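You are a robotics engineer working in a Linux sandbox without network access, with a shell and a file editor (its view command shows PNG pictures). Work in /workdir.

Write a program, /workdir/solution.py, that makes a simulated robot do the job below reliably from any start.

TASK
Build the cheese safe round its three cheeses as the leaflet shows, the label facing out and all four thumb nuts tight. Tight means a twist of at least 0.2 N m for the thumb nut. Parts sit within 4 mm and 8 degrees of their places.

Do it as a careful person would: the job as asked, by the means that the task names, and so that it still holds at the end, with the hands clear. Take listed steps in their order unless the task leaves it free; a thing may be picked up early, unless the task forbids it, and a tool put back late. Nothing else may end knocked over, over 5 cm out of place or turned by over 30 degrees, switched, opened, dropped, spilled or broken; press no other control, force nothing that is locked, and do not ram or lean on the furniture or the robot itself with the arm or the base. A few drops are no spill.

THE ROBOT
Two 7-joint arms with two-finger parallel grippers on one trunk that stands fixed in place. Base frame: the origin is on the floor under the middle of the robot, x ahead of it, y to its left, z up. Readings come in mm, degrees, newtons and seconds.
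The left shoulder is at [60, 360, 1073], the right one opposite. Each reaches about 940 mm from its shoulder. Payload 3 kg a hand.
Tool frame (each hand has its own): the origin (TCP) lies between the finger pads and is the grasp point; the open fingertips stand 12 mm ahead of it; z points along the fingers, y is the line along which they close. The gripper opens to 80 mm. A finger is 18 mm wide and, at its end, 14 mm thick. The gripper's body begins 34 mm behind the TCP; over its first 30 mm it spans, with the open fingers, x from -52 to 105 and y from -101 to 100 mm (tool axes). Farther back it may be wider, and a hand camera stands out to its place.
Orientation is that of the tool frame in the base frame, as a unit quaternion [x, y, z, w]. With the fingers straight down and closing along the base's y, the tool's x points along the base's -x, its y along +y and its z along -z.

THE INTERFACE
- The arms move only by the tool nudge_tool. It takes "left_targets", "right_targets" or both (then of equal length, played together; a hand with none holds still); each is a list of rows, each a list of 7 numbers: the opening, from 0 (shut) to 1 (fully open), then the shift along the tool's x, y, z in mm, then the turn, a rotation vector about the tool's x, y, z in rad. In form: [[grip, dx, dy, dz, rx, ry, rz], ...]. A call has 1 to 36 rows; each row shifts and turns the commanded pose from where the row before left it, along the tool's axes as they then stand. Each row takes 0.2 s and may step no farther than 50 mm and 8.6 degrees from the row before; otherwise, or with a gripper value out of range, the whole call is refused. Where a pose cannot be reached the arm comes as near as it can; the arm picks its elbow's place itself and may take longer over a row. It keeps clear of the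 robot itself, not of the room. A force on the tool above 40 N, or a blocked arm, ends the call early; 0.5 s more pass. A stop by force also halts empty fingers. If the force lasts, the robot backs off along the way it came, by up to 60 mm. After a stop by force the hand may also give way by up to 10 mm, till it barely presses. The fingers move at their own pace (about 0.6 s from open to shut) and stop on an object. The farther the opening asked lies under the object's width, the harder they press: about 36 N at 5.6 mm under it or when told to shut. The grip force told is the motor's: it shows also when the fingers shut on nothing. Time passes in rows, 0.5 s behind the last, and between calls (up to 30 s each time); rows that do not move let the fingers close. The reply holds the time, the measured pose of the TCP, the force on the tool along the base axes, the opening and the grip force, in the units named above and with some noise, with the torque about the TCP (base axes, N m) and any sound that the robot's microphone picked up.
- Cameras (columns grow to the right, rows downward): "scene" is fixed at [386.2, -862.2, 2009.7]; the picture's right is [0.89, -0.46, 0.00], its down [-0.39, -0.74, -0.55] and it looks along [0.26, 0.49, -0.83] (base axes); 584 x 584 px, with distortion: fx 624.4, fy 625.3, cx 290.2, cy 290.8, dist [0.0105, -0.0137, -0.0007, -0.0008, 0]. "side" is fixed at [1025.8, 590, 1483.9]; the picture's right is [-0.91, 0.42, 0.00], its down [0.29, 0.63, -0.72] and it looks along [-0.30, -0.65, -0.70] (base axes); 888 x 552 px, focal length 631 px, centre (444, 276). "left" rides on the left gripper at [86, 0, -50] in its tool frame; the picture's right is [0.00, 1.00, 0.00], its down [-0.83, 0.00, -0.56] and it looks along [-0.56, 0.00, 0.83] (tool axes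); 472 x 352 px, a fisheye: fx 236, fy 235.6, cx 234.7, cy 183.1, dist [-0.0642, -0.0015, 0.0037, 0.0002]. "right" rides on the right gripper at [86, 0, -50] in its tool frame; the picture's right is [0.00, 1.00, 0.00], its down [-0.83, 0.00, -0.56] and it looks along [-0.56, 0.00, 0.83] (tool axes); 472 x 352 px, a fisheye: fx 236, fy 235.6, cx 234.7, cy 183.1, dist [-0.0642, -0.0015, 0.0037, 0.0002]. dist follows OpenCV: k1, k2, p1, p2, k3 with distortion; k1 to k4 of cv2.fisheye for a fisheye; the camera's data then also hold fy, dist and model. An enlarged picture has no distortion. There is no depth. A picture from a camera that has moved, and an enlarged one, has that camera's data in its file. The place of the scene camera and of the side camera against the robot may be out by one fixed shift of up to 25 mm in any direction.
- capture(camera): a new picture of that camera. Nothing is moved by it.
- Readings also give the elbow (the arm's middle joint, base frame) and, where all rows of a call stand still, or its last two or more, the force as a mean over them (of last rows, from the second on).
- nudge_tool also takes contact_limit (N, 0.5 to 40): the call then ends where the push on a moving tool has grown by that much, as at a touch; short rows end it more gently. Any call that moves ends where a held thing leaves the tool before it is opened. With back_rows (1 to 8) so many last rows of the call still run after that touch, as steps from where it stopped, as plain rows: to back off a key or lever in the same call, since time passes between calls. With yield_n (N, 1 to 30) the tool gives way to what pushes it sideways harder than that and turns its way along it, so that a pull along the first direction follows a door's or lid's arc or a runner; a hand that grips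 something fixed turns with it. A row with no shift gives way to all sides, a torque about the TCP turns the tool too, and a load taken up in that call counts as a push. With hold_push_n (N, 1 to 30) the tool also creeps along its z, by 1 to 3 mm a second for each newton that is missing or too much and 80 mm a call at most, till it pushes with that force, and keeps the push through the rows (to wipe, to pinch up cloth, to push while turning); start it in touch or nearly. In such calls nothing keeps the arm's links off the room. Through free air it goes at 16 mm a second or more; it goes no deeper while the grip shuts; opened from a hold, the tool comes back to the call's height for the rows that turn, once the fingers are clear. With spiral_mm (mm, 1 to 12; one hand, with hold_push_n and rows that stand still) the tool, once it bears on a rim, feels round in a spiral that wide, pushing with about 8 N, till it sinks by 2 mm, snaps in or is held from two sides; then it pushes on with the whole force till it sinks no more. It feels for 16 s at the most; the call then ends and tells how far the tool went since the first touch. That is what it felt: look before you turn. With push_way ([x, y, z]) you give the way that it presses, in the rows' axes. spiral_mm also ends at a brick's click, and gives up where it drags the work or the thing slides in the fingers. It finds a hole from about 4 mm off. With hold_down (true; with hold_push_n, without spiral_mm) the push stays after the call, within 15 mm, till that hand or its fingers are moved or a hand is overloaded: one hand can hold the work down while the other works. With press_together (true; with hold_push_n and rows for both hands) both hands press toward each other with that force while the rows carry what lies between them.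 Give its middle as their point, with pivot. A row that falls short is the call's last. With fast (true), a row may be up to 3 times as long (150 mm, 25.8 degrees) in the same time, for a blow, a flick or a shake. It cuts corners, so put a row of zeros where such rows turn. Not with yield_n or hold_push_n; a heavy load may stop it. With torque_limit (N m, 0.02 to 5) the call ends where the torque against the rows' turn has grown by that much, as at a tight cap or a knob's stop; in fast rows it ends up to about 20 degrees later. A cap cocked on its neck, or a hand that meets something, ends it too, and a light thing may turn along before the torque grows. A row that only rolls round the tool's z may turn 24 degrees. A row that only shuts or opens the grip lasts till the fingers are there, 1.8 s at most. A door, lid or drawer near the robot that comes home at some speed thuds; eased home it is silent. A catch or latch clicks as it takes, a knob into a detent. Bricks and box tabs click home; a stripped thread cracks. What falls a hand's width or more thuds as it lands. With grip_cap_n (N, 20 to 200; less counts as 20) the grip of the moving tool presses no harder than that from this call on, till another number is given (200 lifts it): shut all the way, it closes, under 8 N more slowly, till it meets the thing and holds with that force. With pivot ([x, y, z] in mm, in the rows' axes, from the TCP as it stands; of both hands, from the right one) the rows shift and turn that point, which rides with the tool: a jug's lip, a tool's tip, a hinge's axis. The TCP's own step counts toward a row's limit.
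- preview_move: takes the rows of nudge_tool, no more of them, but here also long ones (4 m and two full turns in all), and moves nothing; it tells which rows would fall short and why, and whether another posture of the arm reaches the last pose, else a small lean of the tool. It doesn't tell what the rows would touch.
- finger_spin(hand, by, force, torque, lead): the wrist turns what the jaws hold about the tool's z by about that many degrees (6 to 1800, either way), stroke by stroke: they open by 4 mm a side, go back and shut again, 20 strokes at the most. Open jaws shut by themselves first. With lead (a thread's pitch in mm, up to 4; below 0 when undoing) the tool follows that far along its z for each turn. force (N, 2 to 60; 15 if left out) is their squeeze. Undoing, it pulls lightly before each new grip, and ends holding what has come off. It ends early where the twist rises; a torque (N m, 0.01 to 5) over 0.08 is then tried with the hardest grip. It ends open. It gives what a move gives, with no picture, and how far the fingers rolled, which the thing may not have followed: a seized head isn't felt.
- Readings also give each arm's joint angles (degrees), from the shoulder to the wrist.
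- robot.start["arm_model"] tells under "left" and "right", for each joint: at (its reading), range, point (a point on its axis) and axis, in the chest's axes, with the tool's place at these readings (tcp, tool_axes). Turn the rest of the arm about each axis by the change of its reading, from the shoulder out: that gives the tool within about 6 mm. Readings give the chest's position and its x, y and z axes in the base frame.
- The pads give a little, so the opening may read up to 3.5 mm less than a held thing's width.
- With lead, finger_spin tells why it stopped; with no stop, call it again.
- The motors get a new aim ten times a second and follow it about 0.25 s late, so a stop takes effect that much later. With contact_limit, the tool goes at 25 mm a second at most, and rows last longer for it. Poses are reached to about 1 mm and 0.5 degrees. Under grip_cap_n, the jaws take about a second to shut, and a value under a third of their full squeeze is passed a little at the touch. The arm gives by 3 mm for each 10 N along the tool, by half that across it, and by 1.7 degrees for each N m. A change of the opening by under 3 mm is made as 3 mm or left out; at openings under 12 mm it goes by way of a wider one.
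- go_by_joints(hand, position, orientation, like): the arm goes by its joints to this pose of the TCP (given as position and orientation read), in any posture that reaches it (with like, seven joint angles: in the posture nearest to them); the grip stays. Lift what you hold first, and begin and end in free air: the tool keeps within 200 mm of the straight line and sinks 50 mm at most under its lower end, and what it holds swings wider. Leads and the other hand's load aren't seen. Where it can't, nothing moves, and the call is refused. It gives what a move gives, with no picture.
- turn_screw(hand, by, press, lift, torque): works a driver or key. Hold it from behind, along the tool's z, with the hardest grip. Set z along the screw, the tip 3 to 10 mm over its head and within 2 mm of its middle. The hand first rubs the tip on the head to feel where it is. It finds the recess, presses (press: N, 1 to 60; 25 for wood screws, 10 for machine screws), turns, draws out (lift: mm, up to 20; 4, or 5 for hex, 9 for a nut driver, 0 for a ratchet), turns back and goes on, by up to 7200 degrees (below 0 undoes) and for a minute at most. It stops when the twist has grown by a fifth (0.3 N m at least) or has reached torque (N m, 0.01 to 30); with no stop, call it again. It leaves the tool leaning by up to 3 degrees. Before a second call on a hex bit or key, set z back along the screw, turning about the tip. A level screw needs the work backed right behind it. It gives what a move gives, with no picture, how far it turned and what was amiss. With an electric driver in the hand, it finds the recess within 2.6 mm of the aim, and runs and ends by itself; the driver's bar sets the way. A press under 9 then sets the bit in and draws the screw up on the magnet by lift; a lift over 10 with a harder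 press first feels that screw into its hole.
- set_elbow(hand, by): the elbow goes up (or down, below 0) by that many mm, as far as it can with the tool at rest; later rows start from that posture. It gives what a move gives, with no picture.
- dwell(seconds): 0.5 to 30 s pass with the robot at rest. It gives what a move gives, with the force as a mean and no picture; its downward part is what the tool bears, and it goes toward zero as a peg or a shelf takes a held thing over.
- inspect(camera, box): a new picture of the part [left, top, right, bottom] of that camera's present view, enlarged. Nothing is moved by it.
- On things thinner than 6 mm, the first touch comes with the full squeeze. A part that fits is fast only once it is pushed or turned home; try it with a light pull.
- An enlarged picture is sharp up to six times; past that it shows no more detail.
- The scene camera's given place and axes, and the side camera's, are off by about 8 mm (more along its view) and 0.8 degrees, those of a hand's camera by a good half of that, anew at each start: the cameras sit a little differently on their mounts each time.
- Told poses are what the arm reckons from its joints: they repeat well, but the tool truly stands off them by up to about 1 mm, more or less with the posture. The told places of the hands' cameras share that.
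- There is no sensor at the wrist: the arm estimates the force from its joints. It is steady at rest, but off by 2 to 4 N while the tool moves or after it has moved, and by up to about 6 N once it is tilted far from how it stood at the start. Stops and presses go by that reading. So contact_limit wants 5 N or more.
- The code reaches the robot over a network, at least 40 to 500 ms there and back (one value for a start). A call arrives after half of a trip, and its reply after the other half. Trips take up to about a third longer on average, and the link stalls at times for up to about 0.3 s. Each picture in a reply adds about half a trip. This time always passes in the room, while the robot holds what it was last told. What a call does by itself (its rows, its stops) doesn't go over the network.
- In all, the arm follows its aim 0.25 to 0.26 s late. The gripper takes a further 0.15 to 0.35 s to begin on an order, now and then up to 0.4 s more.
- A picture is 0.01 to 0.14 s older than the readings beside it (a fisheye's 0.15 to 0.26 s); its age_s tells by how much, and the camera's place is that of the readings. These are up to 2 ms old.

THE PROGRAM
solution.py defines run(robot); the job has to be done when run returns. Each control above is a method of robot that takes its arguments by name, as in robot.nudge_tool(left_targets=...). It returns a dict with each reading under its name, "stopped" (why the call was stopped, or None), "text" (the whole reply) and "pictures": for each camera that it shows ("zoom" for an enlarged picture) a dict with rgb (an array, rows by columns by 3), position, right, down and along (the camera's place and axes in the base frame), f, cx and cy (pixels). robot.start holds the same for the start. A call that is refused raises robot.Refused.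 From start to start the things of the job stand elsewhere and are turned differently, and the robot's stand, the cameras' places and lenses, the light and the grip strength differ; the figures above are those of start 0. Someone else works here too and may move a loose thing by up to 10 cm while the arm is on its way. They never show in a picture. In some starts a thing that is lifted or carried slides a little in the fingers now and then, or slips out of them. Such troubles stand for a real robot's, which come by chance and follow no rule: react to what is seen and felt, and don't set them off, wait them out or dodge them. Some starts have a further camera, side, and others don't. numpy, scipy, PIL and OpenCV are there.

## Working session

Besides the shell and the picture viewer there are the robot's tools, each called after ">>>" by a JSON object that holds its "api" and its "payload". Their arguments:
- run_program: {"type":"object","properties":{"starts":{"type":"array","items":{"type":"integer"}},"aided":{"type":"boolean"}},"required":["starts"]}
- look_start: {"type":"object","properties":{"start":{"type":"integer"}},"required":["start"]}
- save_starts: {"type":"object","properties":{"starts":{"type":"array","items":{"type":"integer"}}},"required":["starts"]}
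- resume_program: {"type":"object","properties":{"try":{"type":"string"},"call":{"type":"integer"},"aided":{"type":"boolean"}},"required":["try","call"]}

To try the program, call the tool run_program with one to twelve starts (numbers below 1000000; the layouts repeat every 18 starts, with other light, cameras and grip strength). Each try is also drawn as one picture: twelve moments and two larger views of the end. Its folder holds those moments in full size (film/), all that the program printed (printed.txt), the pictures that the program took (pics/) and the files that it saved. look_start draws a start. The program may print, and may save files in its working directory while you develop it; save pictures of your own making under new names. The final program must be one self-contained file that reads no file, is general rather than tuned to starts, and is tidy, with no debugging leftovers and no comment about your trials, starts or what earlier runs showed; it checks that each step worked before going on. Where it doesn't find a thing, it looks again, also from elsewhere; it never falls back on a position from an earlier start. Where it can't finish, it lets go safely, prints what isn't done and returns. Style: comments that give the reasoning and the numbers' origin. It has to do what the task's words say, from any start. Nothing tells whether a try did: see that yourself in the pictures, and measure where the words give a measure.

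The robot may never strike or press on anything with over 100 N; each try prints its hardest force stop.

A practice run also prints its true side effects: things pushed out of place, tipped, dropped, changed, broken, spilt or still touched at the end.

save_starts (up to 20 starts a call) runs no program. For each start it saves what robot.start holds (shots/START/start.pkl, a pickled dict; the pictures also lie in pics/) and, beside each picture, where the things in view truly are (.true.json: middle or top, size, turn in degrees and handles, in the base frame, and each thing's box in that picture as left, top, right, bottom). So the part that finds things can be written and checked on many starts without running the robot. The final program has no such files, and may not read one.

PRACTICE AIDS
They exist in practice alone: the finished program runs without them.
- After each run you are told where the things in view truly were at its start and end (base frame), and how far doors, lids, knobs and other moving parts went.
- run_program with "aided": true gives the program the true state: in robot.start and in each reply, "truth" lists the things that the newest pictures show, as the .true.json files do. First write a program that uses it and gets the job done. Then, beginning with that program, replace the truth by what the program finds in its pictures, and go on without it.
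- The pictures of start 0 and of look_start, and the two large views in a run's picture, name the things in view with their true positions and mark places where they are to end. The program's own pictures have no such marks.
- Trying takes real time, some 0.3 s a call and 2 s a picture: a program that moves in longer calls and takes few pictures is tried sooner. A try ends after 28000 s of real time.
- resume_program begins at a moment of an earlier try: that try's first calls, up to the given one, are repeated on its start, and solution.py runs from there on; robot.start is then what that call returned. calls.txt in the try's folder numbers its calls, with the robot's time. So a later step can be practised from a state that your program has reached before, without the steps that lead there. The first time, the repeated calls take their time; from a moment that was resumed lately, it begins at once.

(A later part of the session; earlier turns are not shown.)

```bash
cd /workdir/dev; cat geo.py shapes.py
```

```text
from contextlib import suppress
from functools import cache, partial
from itertools import chain, islice, product

import cv2
import numpy as np
from scipy.ndimage import gaussian_filter1d
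from scipy.sparse import coo_matrix
from scipy.sparse.csgraph import dijkstra
from scipy.spatial.transform import Rotation

# ----------------------------------------------------------------------------
# Poses: 4 x 4 matrices in the base frame, mm
# ----------------------------------------------------------------------------

UP = np.array([0.0, 0.0, 1.0])


def frame(position=(0, 0, 0), axes=np.eye(3)):
    pose = np.eye(4)
    pose[:3, :3], pose[:3, 3] = axes, position
    return pose


def turn(axis, degrees):
    return frame(axes=Rotation.from_euler(axis, degrees, degrees=True).as_matrix())


def shift(x=0.0, y=0.0, z=0.0):
    return frame((x, y, z))


def placed(x, y, z, yaw):
    return shift(x, y, z) @ turn("z", yaw)


def from_step(step):
    """The pose of a small step: three shifts, then a rotation vector."""
    return frame(step[:3], Rotation.from_rotvec(step[3:]).as_matrix())


def to_step(pose):
    return np.r_[pose[:3, 3], Rotation.from_matrix(pose[:3, :3]).as_rotvec()]


def inverse(pose):
    return frame(-pose[:3, :3].T @ pose[:3, 3], pose[:3, :3].T)


def apply(pose, points):
    return np.asarray(points, float) @ pose[:3, :3].T + pose[:3, 3]


def wrap(degrees):
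    return (degrees + 180.0) % 360.0 - 180.0


def yaw_of(pose):
    return float(np.degrees(np.arctan2(pose[1, 0], pose[0, 0])))


def tilt_of(pose):
    return float(np.degrees(np.arccos(np.clip(pose[2, 2], -1, 1))))


def raised(pose, height):
    return shift(z=height) @ pose


def gap(a, b):
    """Distance (mm) and angle (degrees) between two poses."""
    step = to_step(inverse(a) @ b)
    return float(np.linalg.norm(step[:3])), float(np.degrees(np.linalg.norm(step[3:])))


def between(a, b, share):
    return a @ from_step(share * to_step(inverse(a) @ b))


def corners(low, high):
    return np.array([[x, y, z] for x in (low[0], high[0]) for y in (low[1], high[1])
                     for z in (low[2], high[2])], float)


def nearest_box(points, boxes, most):
    """The least distance from the points to the boxes, below 0 if one lies inside, `most` at most."""
    points = points[((points > boxes[:, 0].min(0) - most) & (points < boxes[:, 1].max(0) + most)).all(1)]
    outside = np.maximum(boxes[:, 0] - points[:, None], points[:, None] - boxes[:, 1])
    return (np.linalg.norm(np.maximum(outside, 0), axis=2) + np.minimum(outside.max(2), 0)).min(initial=most)


# ----------------------------------------------------------------------------
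# The parts. Sizes are measured from enlarged pictures; each part's origin is
# the middle of its underside.
# ----------------------------------------------------------------------------

TABLE = 740.0                       # height of the table top
TABLE_AREA = ((550, -750), (990, 550))   # its usable part; the leaflet stands behind
TABLE_BLOCK = np.array([[(545, -755, 0), (1250, 555, TABLE)]])   # what the hands keep out of
FLOOR, DECK, ROD_TOP = 14.0, 20.0, 166.0  # base: recess and sockets, top face, rod tips
RODS = [(95, 70), (-95, 70), (95, -70), (-95, -70)]
POST_HEIGHT, PANEL_HEIGHT, SLAT_TOP = 130.0, 123.0, 10.8
GROOVE = 7.0                        # from a post's middle to the floor of a groove
RAIL = 109.0                        # a panel's top rail begins at this height
EAVES = FLOOR + POST_HEIGHT         # the roof lies on the posts
ROOF = 10.0                         # its thickness
SLATE_TOP, STAND_FLOOR = 8.0, 8.0   # what the cheeses and the panels stand on at first


def outline(points, z):
    return [((*a, z), (*b, z)) for a, b in zip(points, points[1:] + points[:1])]


def rectangle(half_x, half_y, z, at=(0, 0)):
    return outline([(at[0] + sx * half_x, at[1] + sy * half_y)
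                    for sx, sy in ((-1, -1), (1, -1), (1, 1), (-1, 1))], z)


def circle(radius, z, at=(0, 0)):
    angles = np.arange(16) * np.pi / 8
    return outline([(at[0] + radius * np.cos(a), at[1] + radius * np.sin(a)) for a in angles], z)


def block(half_x, half_y, low, high, at=(0, 0)):
    return (at[0] - half_x, at[1] - half_y, low), (at[0] + half_x, at[1] + half_y, high)


def uprights(points, low, high):
    return [((*p, low), (*p, high)) for p in points]


def block_edges(half_x, half_y, low, high, at=(0, 0)):
    foot = rectangle(half_x, half_y, low, at)
    return foot + rectangle(half_x, half_y, high, at) + uprights([a[:2] for a, _ in foot], low, high)


def along_edges(edges, spacing):
    """Points on the edges, with the edges' directions there."""
    points, directions = [np.zeros((0, 3))], [np.zeros((0, 3))]
    for a, b in np.array(edges, float):
        length = np.linalg.norm(b - a)
        count = max(1, round(length / spacing))
        points.append(a + np.outer((np.arange(count) + 0.5) / count, b - a))
        directions.append(np.tile((b - a) / length, (count, 1)))
    return np.vstack(points), np.vstack(directions)


def lattice(low, high, spacing):
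    ticks = [np.linspace(a, b, int(np.ceil((b - a) / spacing)) + 1) for a, b in zip(low, high)]
    return np.stack(np.meshgrid(*ticks, indexing="ij"), -1).reshape(-1, len(ticks))


def skin_of(boxes, rounds=(), spacing=7.0):
    """Points on the faces of boxes and turned bodies; they stand for them in clearance checks."""
    points = []
    for low, high in boxes:
        inner = lattice(low, high, spacing)
        points.append(inner[(np.isclose(inner, low) | np.isclose(inner, high)).any(1)])
    for x, y, profile in rounds:
        line = np.array([(0, profile[0][1]), *profile, (0, profile[-1][1])])
        for a, b in zip(line, line[1:]):
            points += [[(x + r * np.cos(angle), y + r * np.sin(angle), z) for angle in np.arange(0, 6.28, 6.28 / int(r + 2))]
                       for r, z in np.linspace(a, b, int(np.linalg.norm(b - a) / spacing) + 2)[1:]]
    return np.vstack(points)


class Shape:
    """Boxes hide things and are in the way, edges are what a picture shows.
    Rounds are turned bodies (x, y, [(radius, z), ...]), seen by their outline.
    `face_edges` lie on a thin part's faces and run together when it is seen edge-on.
    `top` is the height of the face seen from above, `bore` the radius kept
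    clear of its dark middle, `period` the turn after which it looks the same."""

    def __init__(self, boxes=(), edges=(), rounds=(), face_edges=(), spacing=5.0,
                 top=None, colour=None, bore=0.0, period=180):
        self.boxes = np.array(boxes, float).reshape(-1, 2, 3)
        self.points, self.directions = along_edges(edges, spacing)
        self.on_faces = along_edges(face_edges, spacing)
        self.spacing, self.top, self.colour, self.bore, self.period = spacing, top, colour, bore, period
        angles = np.arange(40) * np.pi / 20
        self.rounds = [np.array([(x + r * np.cos(a), y + r * np.sin(a), z)
                                 for r, z in profile for a in angles]) for x, y, profile in rounds]
        around = [(body.min(0), body.max(0)) for body in self.rounds]
        self.bulk = np.array(list(self.boxes) + around)
        self.low, self.high = self.bulk[:, 0].min(0), self.bulk[:, 1].max(0)
        self.skin = skin_of(self.boxes, rounds)
        # Points 3 mm inside: two thin parts in one plane would hardly reach into each other's skin.
        cores = [(np.minimum(low + 3, high - 3), high - 3) for low, high in self.boxes]
        self.core = np.vstack([skin_of([box]) for box in cores] + [self.bulk.mean(1)])
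        self.hull = np.vstack([corners(*box) for box in self.boxes] + self.rounds)
        self.middle = UP * self.high[2] / 2
        self.is_round = not len(self.boxes)

    def resting(self, attitude):
        """Turned like this, with its middle over the origin and its lowest point on the plane."""
        x, y, _ = apply(attitude, self.middle)
        return shift(-x, -y, -apply(attitude, self.hull)[:, 2].min()) @ attitude

    def seen_from(self, eye):
        """Edge points and directions for an eye at this place of the shape's frame."""
        points, directions = [self.points], [self.directions]
        if abs(eye[1]) > 25:
            points.append(self.on_faces[0])
            directions.append(self.on_faces[1])
        for body in self.rounds:
            rays = body - eye
            ahead = rays.mean(0) / np.linalg.norm(rays.mean(0))
            across = np.linalg.svd(ahead[None])[2][1:]
            flat = rays @ across.T / np.maximum(rays @ ahead, 1.0)[:, None]
            rim = body[cv2.convexHull((1000 * flat).astype(np.float32), returnPoints=False)[:, 0]]
            more = along_edges(list(zip(rim, np.roll(rim, -1, 0))), self.spacing)
            points.append(more[0])
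            directions.append(more[1])
        return np.vstack(points), np.vstack(directions)


class RodEnd(Shape):
    """Only the two flanks count: the rings of a rod's tip and of its hole are too easily mixed up."""

    def seen_from(self, eye):
        points, directions = super().seen_from(eye)
        flanks = np.abs(directions[:, 2]) > 0.9
        return points[flanks], directions[flanks]


class FlatPanel(Shape):
    """A panel that lies shows only its upper face clearly: its outline, and that of the gauze."""

    def __init__(self, standing):
        half = standing.high[0]
        rings = [[(-x, 0, z), (x, 0, z), (x, 0, PANEL_HEIGHT - z), (-x, 0, PANEL_HEIGHT - z)]
                 for x, z in ((half, 0), (half - 19.3, 15))]
        super().__init__(standing.boxes, [(ring[i - 1], ring[i]) for ring in rings for i in range(4)],
                         spacing=4.0, colour=standing.colour)

    def seen_from(self, eye):
        return self.points + (0, 3 * np.sign(eye[1]), 0), self.directions


def base_shape():
    """A board's foot is lost in its shadow, so only the top's edges count."""
    edges = rectangle(118, 93, DECK) + rectangle(87.25, 46.35, DECK)
    for rod in RODS:
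        edges += rectangle(13.9, 13.9, DECK, rod)
    rods = [(*rod, [(2.7, FLOOR), (2.8, ROD_TOP - 1), (2, ROD_TOP)]) for rod in RODS]
    return Shape([block(118, 93, 0, DECK)], edges, rods, top=DECK, colour="wood")


def rack_shape():
    boxes = [block(78, 45, 5, SLAT_TOP)]
    edges = [((-76, y, SLAT_TOP), (76, y, SLAT_TOP))
             for slat in range(6) for y in (15.4 * slat - 45, 15.4 * slat - 32)]
    for end in (-82, 82):
        boxes.append(block(4, 45, 0, 28, (end, 0)))
        edges += block_edges(3.85, 44.85, 0, 27.7, (end, 0))    # the bars' edges are eased
    return Shape(boxes, edges, top=SLAT_TOP, colour="pale wood")


def post_section(half=13, groove=4):
    """The grooves, 8 wide and 6 deep, lie in the +x and +y faces."""
    return [(-half, -half), (half, -half), (half, -groove), (GROOVE, -groove), (GROOVE, groove), (half, groove),
            (half, half), (groove, half), (groove, GROOVE), (-groove, GROOVE), (-groove, half), (-half, half)]


def post_top_shape():
    """Only the top face, with its eased edges: among the walls the rest of a post misleads more than it tells."""
    return Shape([block(13, 13, -1, 0)], outline(post_section(12.85, 4.1), 0) + circle(4.1, 0), spacing=1.2)


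def post_shape():
    section = post_section()
    edges = outline(section, POST_HEIGHT) + circle(4.05, POST_HEIGHT) + outline(section, 0)
    edges += uprights([p for p in section if 13 in np.abs(p)], 0, POST_HEIGHT)
    pieces = [(-13, -13, 7, 7), (7, -13, 13, -4), (-13, 7, -4, 13), (4, 4, 13, 13)]
    boxes = [((a, b, 0), (c, d, POST_HEIGHT)) for a, b, c, d in pieces]
    return Shape(boxes, edges, spacing=2.5, top=POST_HEIGHT, colour="wood", bore=6.0, period=360)


def panel_shape(half, colour):
    """A frame 6 thick with rails of 14 and stiles of 20; the gauze hides nothing."""
    boxes = [block(half, 3, 0, 14), block(half, 3, RAIL, PANEL_HEIGHT),
             block(10, 3, 14, RAIL, (10 - half, 0)), block(10, 3, 14, RAIL, (half - 10, 0))]
    # Seen edge-on, only the corners and the top rail's joint tell how high it is: more points there.
    marks = [((x, y - 0.25, z), (x, y + 0.25, z))
             for x in (-half, half) for z in (0, RAIL, PANEL_HEIGHT) for y in np.linspace(-1.8, 1.8, 7)]
    edges = block_edges(half, 3.2, 0, PANEL_HEIGHT)     # the bright wood bleeds over its edges by 0.2 mm
    return Shape(boxes, edges + marks, face_edges=block_edges(half - 20, 3, 14, RAIL),
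                 spacing=4.0, top=PANEL_HEIGHT, colour=colour)


def roof_shape():
    edges = rectangle(118, 93, ROOF)
    for rod in RODS:
        edges += circle(4.0, ROOF, rod)
    return Shape([block(118, 93, 0, ROOF), block(45, 8, ROOF, 34)], edges, top=ROOF, colour="wood")


def turned_shape(profile, top, colour):
    return Shape(rounds=[(0, 0, profile)], spacing=2.0, top=top, colour=colour, period=1)


SHAPES = {
    "base": base_shape(),
    "rack": rack_shape(),
    "post": post_shape(),
    "post top": post_top_shape(),
    "roof": roof_shape(),
    "long panel": panel_shape(87, "cream"),
    "short panel": panel_shape(62, "cream"),
    "labelled panel": panel_shape(87, "blue"),
    "nut": turned_shape([(11.7, 0), (12.3, 0.6), (12.3, 12.8), (10.4, 15.2), (6, 17.3), (1, 18)], 13.0, "brass"),
    "goat cheese": turned_shape([(18.5, 0), (21.3, 3), (22.4, 10), (22.4, 18), (21, 27), (18, 30.5)], 20.0, "white"),
    "washed cheese": turned_shape([(19, 0), (21.3, 3), (22, 10), (22, 24), (21, 33), (18, 36)], 22.0, "orange"),
    "ashed cheese": turned_shape([(20, 0), (22, 3), (21.5, 8), (13.5, 44), (10, 47.5)], 22.0, "grey"),
    "slate": Shape([block(115, 35, 0, SLATE_TOP)], rectangle(115, 35, SLATE_TOP), top=SLATE_TOP, colour="dark"),
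    "stand": Shape([block(53, 34, 0, 32)]),     # the piece of the stand under one panel
    "rod end": RodEnd(rounds=[(0, 0, [(2.95, -9), (2.95, -2)])], spacing=0.5),
}
PANELS = ("labelled panel", "long panel", "short panel")
# How the tall parts look once they have toppled. A post's grooves may lie on any side, so they are left out.
TOPPLED = {kind: FlatPanel(SHAPES[kind]) for kind in PANELS}
TOPPLED["post"] = Shape([block(13, 13, 0, POST_HEIGHT)], block_edges(13, 13, 0, POST_HEIGHT), spacing=2.5, colour="wood")


class Part:
    """A thing with its pose: in the base frame, or in the tool frame of the hand that holds it."""

    def __init__(self, kind, pose, hand=None, shape=None):
        self.kind, self.pose, self.hand = kind, pose, hand
        self.shape = shape or SHAPES[kind]
        self.home = None        # where it last stood on the table, once it has been taken
        self.seat = None        # its pose on the base, once it is built in

    @property
    def place(self):
        return self.pose[:3, 3]

    @property
    def middle(self):
        return apply(self.pose, self.shape.middle)

    @property
    def has_fallen(self):
        return tilt_of(self.pose) > 45

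    def footprint(self):
        """A level frame on the table under its middle, and its half lengths in that frame."""
        level = placed(*self.middle[:2], TABLE, yaw_of(self.pose))
        return level, np.abs(apply(inverse(level) @ self.pose, self.shape.hull)).max(0)[:2]


def hand_boxes(opening):
    """The gripper in its tool frame: body, flange, the wrist on whichever side it may be, a box
    on the body's back, the camera on its stalk; last, three boxes for each finger."""
    boxes = [block(24, 102, -48, -34), block(35, 104, -160, -48), block(46, 46, -170, -95), block(110, 110, -290, -170),
             ((-52, -17, -100), (-24, 17, -40)), ((24, -6, -105), (85, 6, -56)), ((74, -13, -80), (110, 13, -39))]
    for side in (-1, 1):
        boxes.append(block(9, 7, -6, 12, (0, side * (opening / 2 + 7))))
        boxes.append(block(10.5, 10, -20, -6, (0, side * (opening / 2 + 11))))
        boxes.append(block(10.5, 13, -34, -20, (0, side * (opening / 2 + 14))))
    return np.array(boxes, float)


@cache
def hand_skin(opening):
    return skin_of(hand_boxes(opening), spacing=10.0)
```

```bash
cd /workdir/dev; cat vision.py
```

```text
# ----------------------------------------------------------------------------
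# Pictures, and fitting the parts' edges to them
# ----------------------------------------------------------------------------

def nominal_mount():
    """The hand camera's frame (right, down, along) in the tool frame."""
    c, s = np.cos(np.radians(34.2)), np.sin(np.radians(34.2))
    return frame((86, 0, -50), np.array([[0, 1, 0], [-c, 0, -s], [-s, 0, c]]).T)


def spread(x, y, z, rx, ry, rz):
    """Standard deviations of a step, given in mm and degrees."""
    return np.r_[x, y, z, np.radians([rx, ry, rz])]


# How far a pose may be from the guess. A standing thing is free in its plane;
# a held one can sink and swing between the pads (tool axes).
STANDING = spread(10, 10, 0.3, 0.1, 0.1, 10)
STANDING_ROUND = spread(10, 10, 0.3, 0.1, 0.1, 0.01)
PROPPED = spread(10, 10, 6, 6, 6, 10)
GRIPPED = spread(0.4, 0.5, 4, 0.4, 5, 0.4)
SWUNG = spread(0.1, 0.5, 0.1, 0.4, 5, 0.4)
SEATED = spread(3, 3, 3, 1, 1, 3)
GRIPPED_ROUND = spread(2, 0.7, 3, 0.5, 3, 0.01)
SUNK = spread(0.01, 0.7, 3, 0.01, 0.01, 0.01)   # of a nut the fingers leave too little in view to tell more
ACROSS_PADS = spread(0.01, 0.7, 0.01, 0.8, 0.01, 0.5)
IN_SOCKET = spread(3, 3, 0.5, 0.1, 0.1, 2)
HELD_OUT = spread(10, 1.5, 6, 0.7, 5, 0.7)      # a panel in the other hand, in its own axes
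UNBOUND = spread(20, 20, 10, 2, 2, 10)
MOUNT_ERROR = spread(5, 5, 5, 0.6, 0.6, 0.6)        # as the robot's description gives it
ARM_ERROR = spread(0.3, 0.3, 0.3, 0.06, 0.06, 0.06)  # told against true pose, view by view


def told_pose(picture):
    return frame(picture["position"], np.column_stack([picture["right"], picture["down"], picture["along"]]))


class Camera:
    def __init__(self, hand, picture, tool):
        self.hand = hand
        self.lens = {key: value for key, value in picture.items() if key != "rgb"}
        self.told_mount = inverse(tool) @ told_pose(picture)
        self.mount = nominal_mount()    # the true one, once calibrated
        self.table_tone = None      # the table's colour in it, as a white balance


def to_pixels(lens, points):
    """Project points that are given in the camera's frame."""
    x, y, z = points.T
    if lens.get("model") == "fisheye":
        radius = np.maximum(np.hypot(x, y), 1e-9)
        angle = np.minimum(np.arctan2(radius, z), 1.6)
        scale = angle * np.polyval(np.r_[np.array(lens["dist"])[::-1], 1.0], angle ** 2) / radius
    else:
        scale = 1 / np.maximum(z, 1e-3)
    return np.column_stack([lens["cx"] + lens["f"] * scale * x,
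                            lens["cy"] + lens.get("fy", lens["f"]) * scale * y])


def blocked(eye, points, boxes):
    """Which lines of sight from the eye to the points pass through one of the boxes?"""
    if not len(boxes) or not len(points):
        return np.zeros(len(points), bool)
    rays = points - eye
    rays = np.where(np.abs(rays) < 1e-9, 1e-9, rays)[:, None]
    a, b = (boxes[:, 0] - eye) / rays, (boxes[:, 1] - eye) / rays
    enter, leave = np.minimum(a, b).max(2), np.maximum(a, b).min(2)
    return ((enter < leave) & (enter < 1) & (leave > 0)).any(1)


def grown(boxes, by):
    return boxes + np.array([[-by], [by]])


class View:
    """One picture of a hand camera. The arm creeps by half a millimetre after
    a move, so the tool's pose is taken from the picture's own data."""

    def __init__(self, picture, camera, opening):
        self.lens = {key: value for key, value in picture.items() if key != "rgb"}
        self.rgb = cv2.GaussianBlur(picture["rgb"].astype(np.float32), (0, 0), 0.7)
        self.camera, self.tool = camera, told_pose(picture) @ inverse(camera.told_mount)
        self.error = np.eye(4)      # how far the tool truly stood off its told pose
        boxes = hand_boxes(opening)
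        self.fingers = grown(np.r_[boxes[:1], boxes[-6:]], 1.0)

    def eye(self):
        return self.tool @ self.error @ self.camera.mount

    def seen_pose(self, part):
        """The part's pose in the camera's frame."""
        if part.hand == self.camera.hand:
            return inverse(self.camera.mount) @ part.pose
        return inverse(self.eye()) @ part.pose

    def shows(self, points):
        """Which points (camera frame) lie in the picture and clear of the hand?"""
        pixels = to_pixels(self.lens, points)
        height, width = self.rgb.shape[:2]
        good = (points[:, 2] > 5) & (pixels > 3).all(1) & (pixels < (width - 4, height - 4)).all(1)
        # The lens gives a round picture, 60 degrees to each side.
        good &= points[:, 2] > np.cos(np.radians(57)) * np.linalg.norm(points, axis=1)
        mount = self.camera.mount
        good[good] = ~blocked(mount[:3, 3], apply(mount, points[good]), self.fingers)
        return good

    def usable(self, pixels):
        """Which pixels show the room rather than the hand or the lens's black corners?"""
        mask = np.zeros(self.rgb.shape[:2], np.uint8)
        mask[3:-3, 3:-3] = 1
        if self.lens.get("model") == "fisheye":
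            rows, columns = np.indices(mask.shape)
            mask &= np.hypot(columns - self.lens["cx"], rows - self.lens["cy"]) < 0.93 * self.lens["f"]
        for low, high in self.fingers:
            seen = apply(inverse(self.camera.mount), lattice(low, high, 12))
            outline = to_pixels(self.lens, seen[seen[:, 2] > 8]).astype(np.int32)
            cv2.fillConvexPoly(mask, cv2.convexHull(outline), 0)
        pixels = pixels.astype(np.float32)
        return cv2.remap(mask, pixels[..., 0], pixels[..., 1], cv2.INTER_NEAREST)

    def colours(self, pixels):
        pixels = np.asarray(pixels, np.float32)
        return cv2.remap(self.rgb, pixels[..., 0], pixels[..., 1], cv2.INTER_LINEAR,
                         borderMode=cv2.BORDER_REPLICATE)


def step_jacobian(points, gradients):
    """How gradient . point changes with a small step of the points' frame."""
    return np.hstack([gradients, np.cross(points, gradients)])


class Trace:
    """The edge points of one part that one view can show, and how strong an
    edge the picture has at each distance across them."""

    def __init__(self, view, part, others, reach):
        self.view, self.part = view, part
        pose = view.seen_pose(part)
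        eye = inverse(pose)[:3, 3]
        points, directions = part.shape.seen_from(eye)
        keep = view.shows(apply(pose, points))
        keep[keep] = ~blocked(eye, points[keep], grown(part.shape.boxes, -0.35))
        for other in others:
            if other is not part and keep.any():
                into = inverse(view.seen_pose(other))
                keep[keep] = ~blocked(into[:3, 3], apply(into @ pose, points[keep]), other.shape.bulk)
        rays = points - eye
        keep &= np.linalg.norm(np.cross(rays, directions), axis=1) > 0.2 * np.linalg.norm(rays, axis=1)
        self.points, directions = points[keep], directions[keep]
        self.count = len(self.points)
        if not self.count:
            return
        seen = apply(pose, self.points)
        self.pixels = to_pixels(view.lens, seen)
        tangents = to_pixels(view.lens, apply(pose, self.points + 0.1 * directions)) - self.pixels
        tangents /= np.linalg.norm(tangents, axis=1)[:, None]
        self.normals = tangents[:, ::-1] * (1, -1)
        self.scale = view.lens["f"] / np.linalg.norm(seen, axis=1)      # pixels per mm
        width = int(min(reach * np.median(self.scale), 90)) + 3
        self.pitch = 0.5 if width < 25 else 1.0
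        offsets = np.arange(-width, width + 0.1, self.pitch)
        across = self.pixels[:, None] + offsets[None, :, None] * self.normals[:, None]
        profile = sum(view.colours(across + k * tangents[:, None]) for k in (-1.5, 0, 1.5)) / 3
        # Contrast per pixel against the brightness there, so that shade and exposure don't count.
        change = np.linalg.norm(profile[:, 2:] - profile[:, :-2], axis=2) / (2 * self.pitch)
        self.strength = change / (np.linalg.norm(profile[:, 1:-1], axis=2) + 30)
        self.offsets = offsets[1:-1]

    def pick_edges(self, reach):
        """Take the likeliest edge within about `reach` mm of each point."""
        s, rows = self.strength, np.arange(self.count)
        peak = np.zeros_like(s)
        peak[:, 1:-1] = (s[:, 1:-1] >= s[:, 2:]) & (s[:, 1:-1] > s[:, :-2])
        self.window = np.maximum(reach * self.scale, 1.5)
        nearness = np.exp(-(self.offsets / self.window[:, None]) ** 2)
        best = np.argmax(peak * np.sqrt(s) * nearness, 1).clip(1, s.shape[1] - 2)
        before, at, after = s[rows, best - 1], s[rows, best], s[rows, best + 1]
        offset = self.offsets[best] + 0.5 * self.pitch * (before - after) / np.minimum(before - 2 * at + after, -1e-9)
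        self.weight = peak[rows, best] * np.clip((at - 0.008) / 0.03, 0, 1)
        self.found = self.pixels + offset.clip(-99, 99)[:, None] * self.normals

    def linearise(self):
        """Misfit in pixels, and its change with steps of the part, the mount and the tool."""
        view, part = self.view, self.part
        pose = view.seen_pose(part)
        seen = apply(pose, self.points)
        pixels = to_pixels(view.lens, seen)
        gradients = np.column_stack([((to_pixels(view.lens, seen + 0.01 * axis) - pixels) * self.normals).sum(1)
                                     for axis in np.eye(3)]) / 0.01
        mount = view.camera.mount
        in_tool = step_jacobian(apply(mount, seen), gradients @ mount[:3, :3].T)
        if part.hand == view.camera.hand:
            by_part, by_tool = in_tool, 0 * in_tool
        else:
            into = inverse(step_axes(part, part.pose)) @ part.pose @ inverse(pose)
            by_part, by_tool = step_jacobian(apply(into, seen), gradients @ into[:3, :3].T), -in_tool
        misfit = ((pixels - self.found) * self.normals).sum(1)
        return misfit, by_part, -step_jacobian(seen, gradients), by_tool


def step_axes(part, pose):
    """Steps of a held part are taken in the tool's axes, those of others in level axes that turn with them."""
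    return np.eye(4) if part.hand else placed(*apply(pose, part.shape.middle)[:2], pose[2, 3], yaw_of(pose))


def stepped(part, pose, step):
    axes = step_axes(part, pose)
    return axes @ from_step(step) @ inverse(axes) @ pose


def solve(traces, priors, calibrate=False):
    """Robust least squares over the parts' poses, each view's arm error and,
    on request, the cameras' mounts. priors: {part: (guess, spread)}."""
    views = list(dict.fromkeys(t.view for t in traces))
    cameras = list(dict.fromkeys(v.camera for v in views)) if calibrate else []
    from_several_places = any(gap(view.tool, views[0].tool)[0] > 3 for view in views)
    unknowns = list(priors) + (views if from_several_places else []) + cameras
    slot = {u: slice(6 * i, 6 * i + 6) for i, u in enumerate(unknowns)}
    for _ in range(4):
        normal, right = np.zeros((6 * len(unknowns),) * 2), np.zeros(6 * len(unknowns))
        for unknown, s in slot.items():
            if unknown in priors:
                guess, sigma = priors[unknown]
                axes = step_axes(unknown, guess)
                off = inverse(axes) @ unknown.pose @ inverse(guess) @ axes
            elif unknown in views:
                off, sigma = unknown.error, ARM_ERROR
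            else:
                off, sigma = inverse(nominal_mount()) @ unknown.mount, MOUNT_ERROR
            normal[s, s] += np.diag(sigma ** -2)
            right[s] -= to_step(off) / sigma ** 2
        for trace in traces:
            misfit, *jacobians = trace.linearise()
            # Neighbouring points share their errors, so each counts as rather uncertain.
            noise = np.hypot(0.5, 0.4 * trace.scale)
            weight = trace.weight / (noise ** 2 * (1 + (2.5 * misfit / trace.window) ** 2) ** 2)
            blocks = [(slot[u], j) for u, j in zip((trace.part, trace.view.camera, trace.view), jacobians) if u in slot]
            for s, j in blocks:
                right[s] -= j.T @ (weight * misfit)
                for t, k in blocks:
                    normal[s, t] += j.T @ (weight[:, None] * k)
        step = np.linalg.solve(normal, right)
        for unknown, s in slot.items():
            if unknown in priors:
                unknown.pose = stepped(unknown, unknown.pose, step[s])
            elif unknown in views:
                unknown.error = unknown.error @ from_step(step[s])
            else:
                unknown.mount = unknown.mount @ from_step(step[s])


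def traces_of(views, parts, others, reach):
    traces = [Trace(view, part, others, 2 * reach) for view in views for part in parts]
    traces = [t for t in traces if t.count >= 8]
    for trace in traces:
        trace.pick_edges(reach)
    return traces


def snap(part, views, others, sigma, reach):
    """Try a grid of steps in the part's three freest directions and take the
    one that lays most of its edges on edges of the pictures."""
    traces = traces_of(views, [part], others, reach)
    if not traces:
        return
    by_part = [t.linearise()[1] for t in traces]
    motion = np.sqrt(np.mean(np.vstack([j / t.scale[:, None] for j, t in zip(by_part, traces)]) ** 2, 0))
    free = np.argsort(-motion * sigma)[:3]
    limit = np.minimum(0.7 * reach / np.maximum(motion[free], 1e-9), 2.5 * sigma[free])
    counts = np.clip(np.ceil(9 * limit * motion[free] / (0.7 * reach)), 0, 9).astype(int)
    grid = np.stack(np.meshgrid(*[np.linspace(-m, m, 2 * n + 1) for m, n in zip(limit, counts)]), -1).reshape(-1, 3)
    score, total = np.zeros(len(grid)), 0
    for trace, jacobian in zip(traces, by_part):
        some = slice(None, None, 1 + trace.count // 250)
        blur = max(1, int(0.1 * reach * np.median(trace.scale) / trace.pitch))
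        strength = trace.strength[some] / (trace.strength[some] + 0.04)
        strength = cv2.blur(cv2.dilate(strength, np.ones((1, 2 * (blur // 2) + 1))), (2 * blur + 1, 1))
        index = (grid @ jacobian[some][:, free].T - trace.offsets[0]) / trace.pitch
        index = np.rint(index).astype(int).clip(0, strength.shape[1] - 1)
        score += strength[np.arange(len(strength)), index].sum(1)
        total += len(strength)
    step = np.zeros(6)
    step[free] = grid[np.argmax(score / total - 0.01 * ((grid / limit) ** 2).sum(1))]
    part.pose = stepped(part, part.pose, step)


def support(traces, part):
    """The share of the part's visible edge points that lie on an edge of the pictures."""
    hits = [t.weight * (np.abs(t.linearise()[0]) < np.maximum(0.5 * t.scale, 0.7)) for t in traces if t.part is part]
    return float(np.mean(np.concatenate(hits))) if hits else 0.0


FROM_AFAR = (3, 2, 1.2, 0.8, 0.6)   # mm within which edges are taken, round by round, after a rough guess


def fit(views, freedoms, others=(), reach=6.0, widths=(1.5, 0.8, 0.6)):
    """Fit parts ({part: spread}) that lie within `reach` mm of their poses. Returns each part's support."""
    others = list(dict.fromkeys([*others, *freedoms]))
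    priors = {part: (part.pose, sigma) for part, sigma in freedoms.items()}
    for part, sigma in freedoms.items():
        for width in (reach, reach / 3):
            if width >= 2:
                snap(part, views, others, sigma, width)
    for width in widths:
        traces = traces_of(views, freedoms, others, width)
        solve(traces, priors)
    return {part: support(traces, part) for part in freedoms}


def fit_held(view, part, sigma, others):
    """Fit a part in the fingers. It may have sunk and swung since the last look, so several
    guesses are tried; the one that it hasn't moved wins a close call. Returns the support."""
    last, best, most = part.pose, part.pose, 0.0
    for swing in (0, -2, 2, -4, 4, -6, 6, -9, 9) if sigma[4] > 0.01 else (0,):
        for sink in np.arange(0, 15, 3.5) if sigma[2] > 1 else (0,):
            part.pose = shift(z=sink) @ turn("y", swing) @ last
            found = fit([view], {part: sigma}, others, reach=0, widths=(2.5, 1.2, 0.6))[part]
            if found > most + 0.02:
                best, most = part.pose, found
        if most > 0.93:
            break
    part.pose = best
    return most


class EndFace:
    """A panel held by its top rail shows the camera little but one end face, as a narrow
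    strip. Edge fitting can't tell there how it has sunk or swung. The shades along
    the strip's middle can: they give the angles of its foot, the rail's joint and its top."""

    PITCH = 0.05
    ANGLES = np.arange(3.0, 58.0, PITCH)    # from the tool's z, towards the fingers

    def __init__(self, view, panel):
        self.eye, self.pose = view.camera.mount[:3, 3], panel.pose
        self.end = panel.shape.high[0] * np.sign(panel.pose[0, 0])
        eye, angles = apply(inverse(panel.pose), self.eye), np.radians(self.ANGLES)
        rays = np.column_stack([-np.sin(angles), 0 * angles, np.cos(angles)]) @ panel.pose[:3, :3]
        to_end = (self.end - eye[0]) / rays[:, 0]
        lengths = np.maximum(np.where(to_end > 0, to_end, np.inf).clip(0, 190), (PANEL_HEIGHT - eye[2]) / rays[:, 2])
        middle = (eye + rays * lengths[:, None]) * (1, 0, 1)
        pixels = np.array([to_pixels(view.lens, apply(view.seen_pose(panel), middle + (0, y, 0)))
                           for y in np.linspace(-1.2, 1.2, 9)])
        self.shade = np.log(view.colours(pixels).mean(0) + 15)
        self.slope = gaussian_filter1d(self.shade, 3, axis=0, order=1) / self.PITCH

    def angle(self, pose, height):
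        x, _, z = apply(pose, (self.end, 0, height)) - self.eye
        return np.degrees(np.arctan2(-x, z))

    def foot(self):
        """Walk down the plain stile to the first change of shade by 15 % that lasts
        for 0.8 degrees. The lower rail's joint, just before it, is half as wide."""
        start = np.searchsorted(self.ANGLES, self.angle(self.pose, 0) + 11)
        for i in range(start, 20, -1):
            plain = np.median(self.shade[i + 6:i + 50], axis=0)
            if np.linalg.norm(self.shade[i - 16:i] - plain, axis=1).min() > 0.15:
                near = slice(i - 6, i + 8)
                return self.ANGLES[near][np.linalg.norm(self.slope[near], axis=1).argmax()]
        return None

    def measured_pose(self):
        """For each sink the foot's angle gives the swing; the right sink lays the top and the joint on lines."""
        foot = self.foot()
        if foot is None:
            return None
        lines = gaussian_filter1d(np.linalg.norm(self.slope, axis=1), 4)
        best, most = None, 0.0
        for sink in np.arange(-6, 16, 0.1):
            swings = np.array([-15, -5, 0, 5, 15])
            feet = [self.angle(shift(z=sink) @ turn("y", swing) @ self.pose, 0) for swing in swings]
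            pose = shift(z=sink) @ turn("y", np.interp(-foot, -np.array(feet), swings)) @ self.pose
            score = np.sqrt(np.interp([self.angle(pose, PANEL_HEIGHT), self.angle(pose, RAIL)], self.ANGLES, lines)).sum()
            if score > most:
                best, most = pose, score
        return best

    def moved_since(self, earlier):
        """By how many degrees the top and the joint have moved in the picture; the foot may be hidden."""
        low, high = np.searchsorted(self.ANGLES, [self.angle(self.pose, RAIL) - 1.5, self.angle(self.pose, PANEL_HEIGHT) + 1.5])
        shifts = np.arange(-60, 61)
        return self.PITCH * abs(shifts[np.argmax([(earlier.slope[low:high] * np.roll(self.slope, n, 0)[low:high]).sum() for n in shifts])])


def shows_label(view, panel):
    """The label, 60 mm long, is white on the blue top rail. So on its
    face the rail's middle is at least half as red again as its ends."""
    pose = view.seen_pose(panel)
    side = np.sign(inverse(pose)[1, 3])
    middle, ends = (view.colours(to_pixels(view.lens, apply(pose, points))[None])[0, :, 0].mean()
                    for xs in (range(-24, 25, 3), (-46, -42, -38, 38, 42, 46))
                    for points in [[(x, 3 * side, RAIL + z) for x in xs for z in (4, 7, 10)]])
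    return middle > 1.5 * ends


def label_side(view, panel):
    """The sign of y on the panel's labelled face."""
    return np.sign(inverse(view.seen_pose(panel))[1, 3]) * (1 if shows_label(view, panel) else -1)
```

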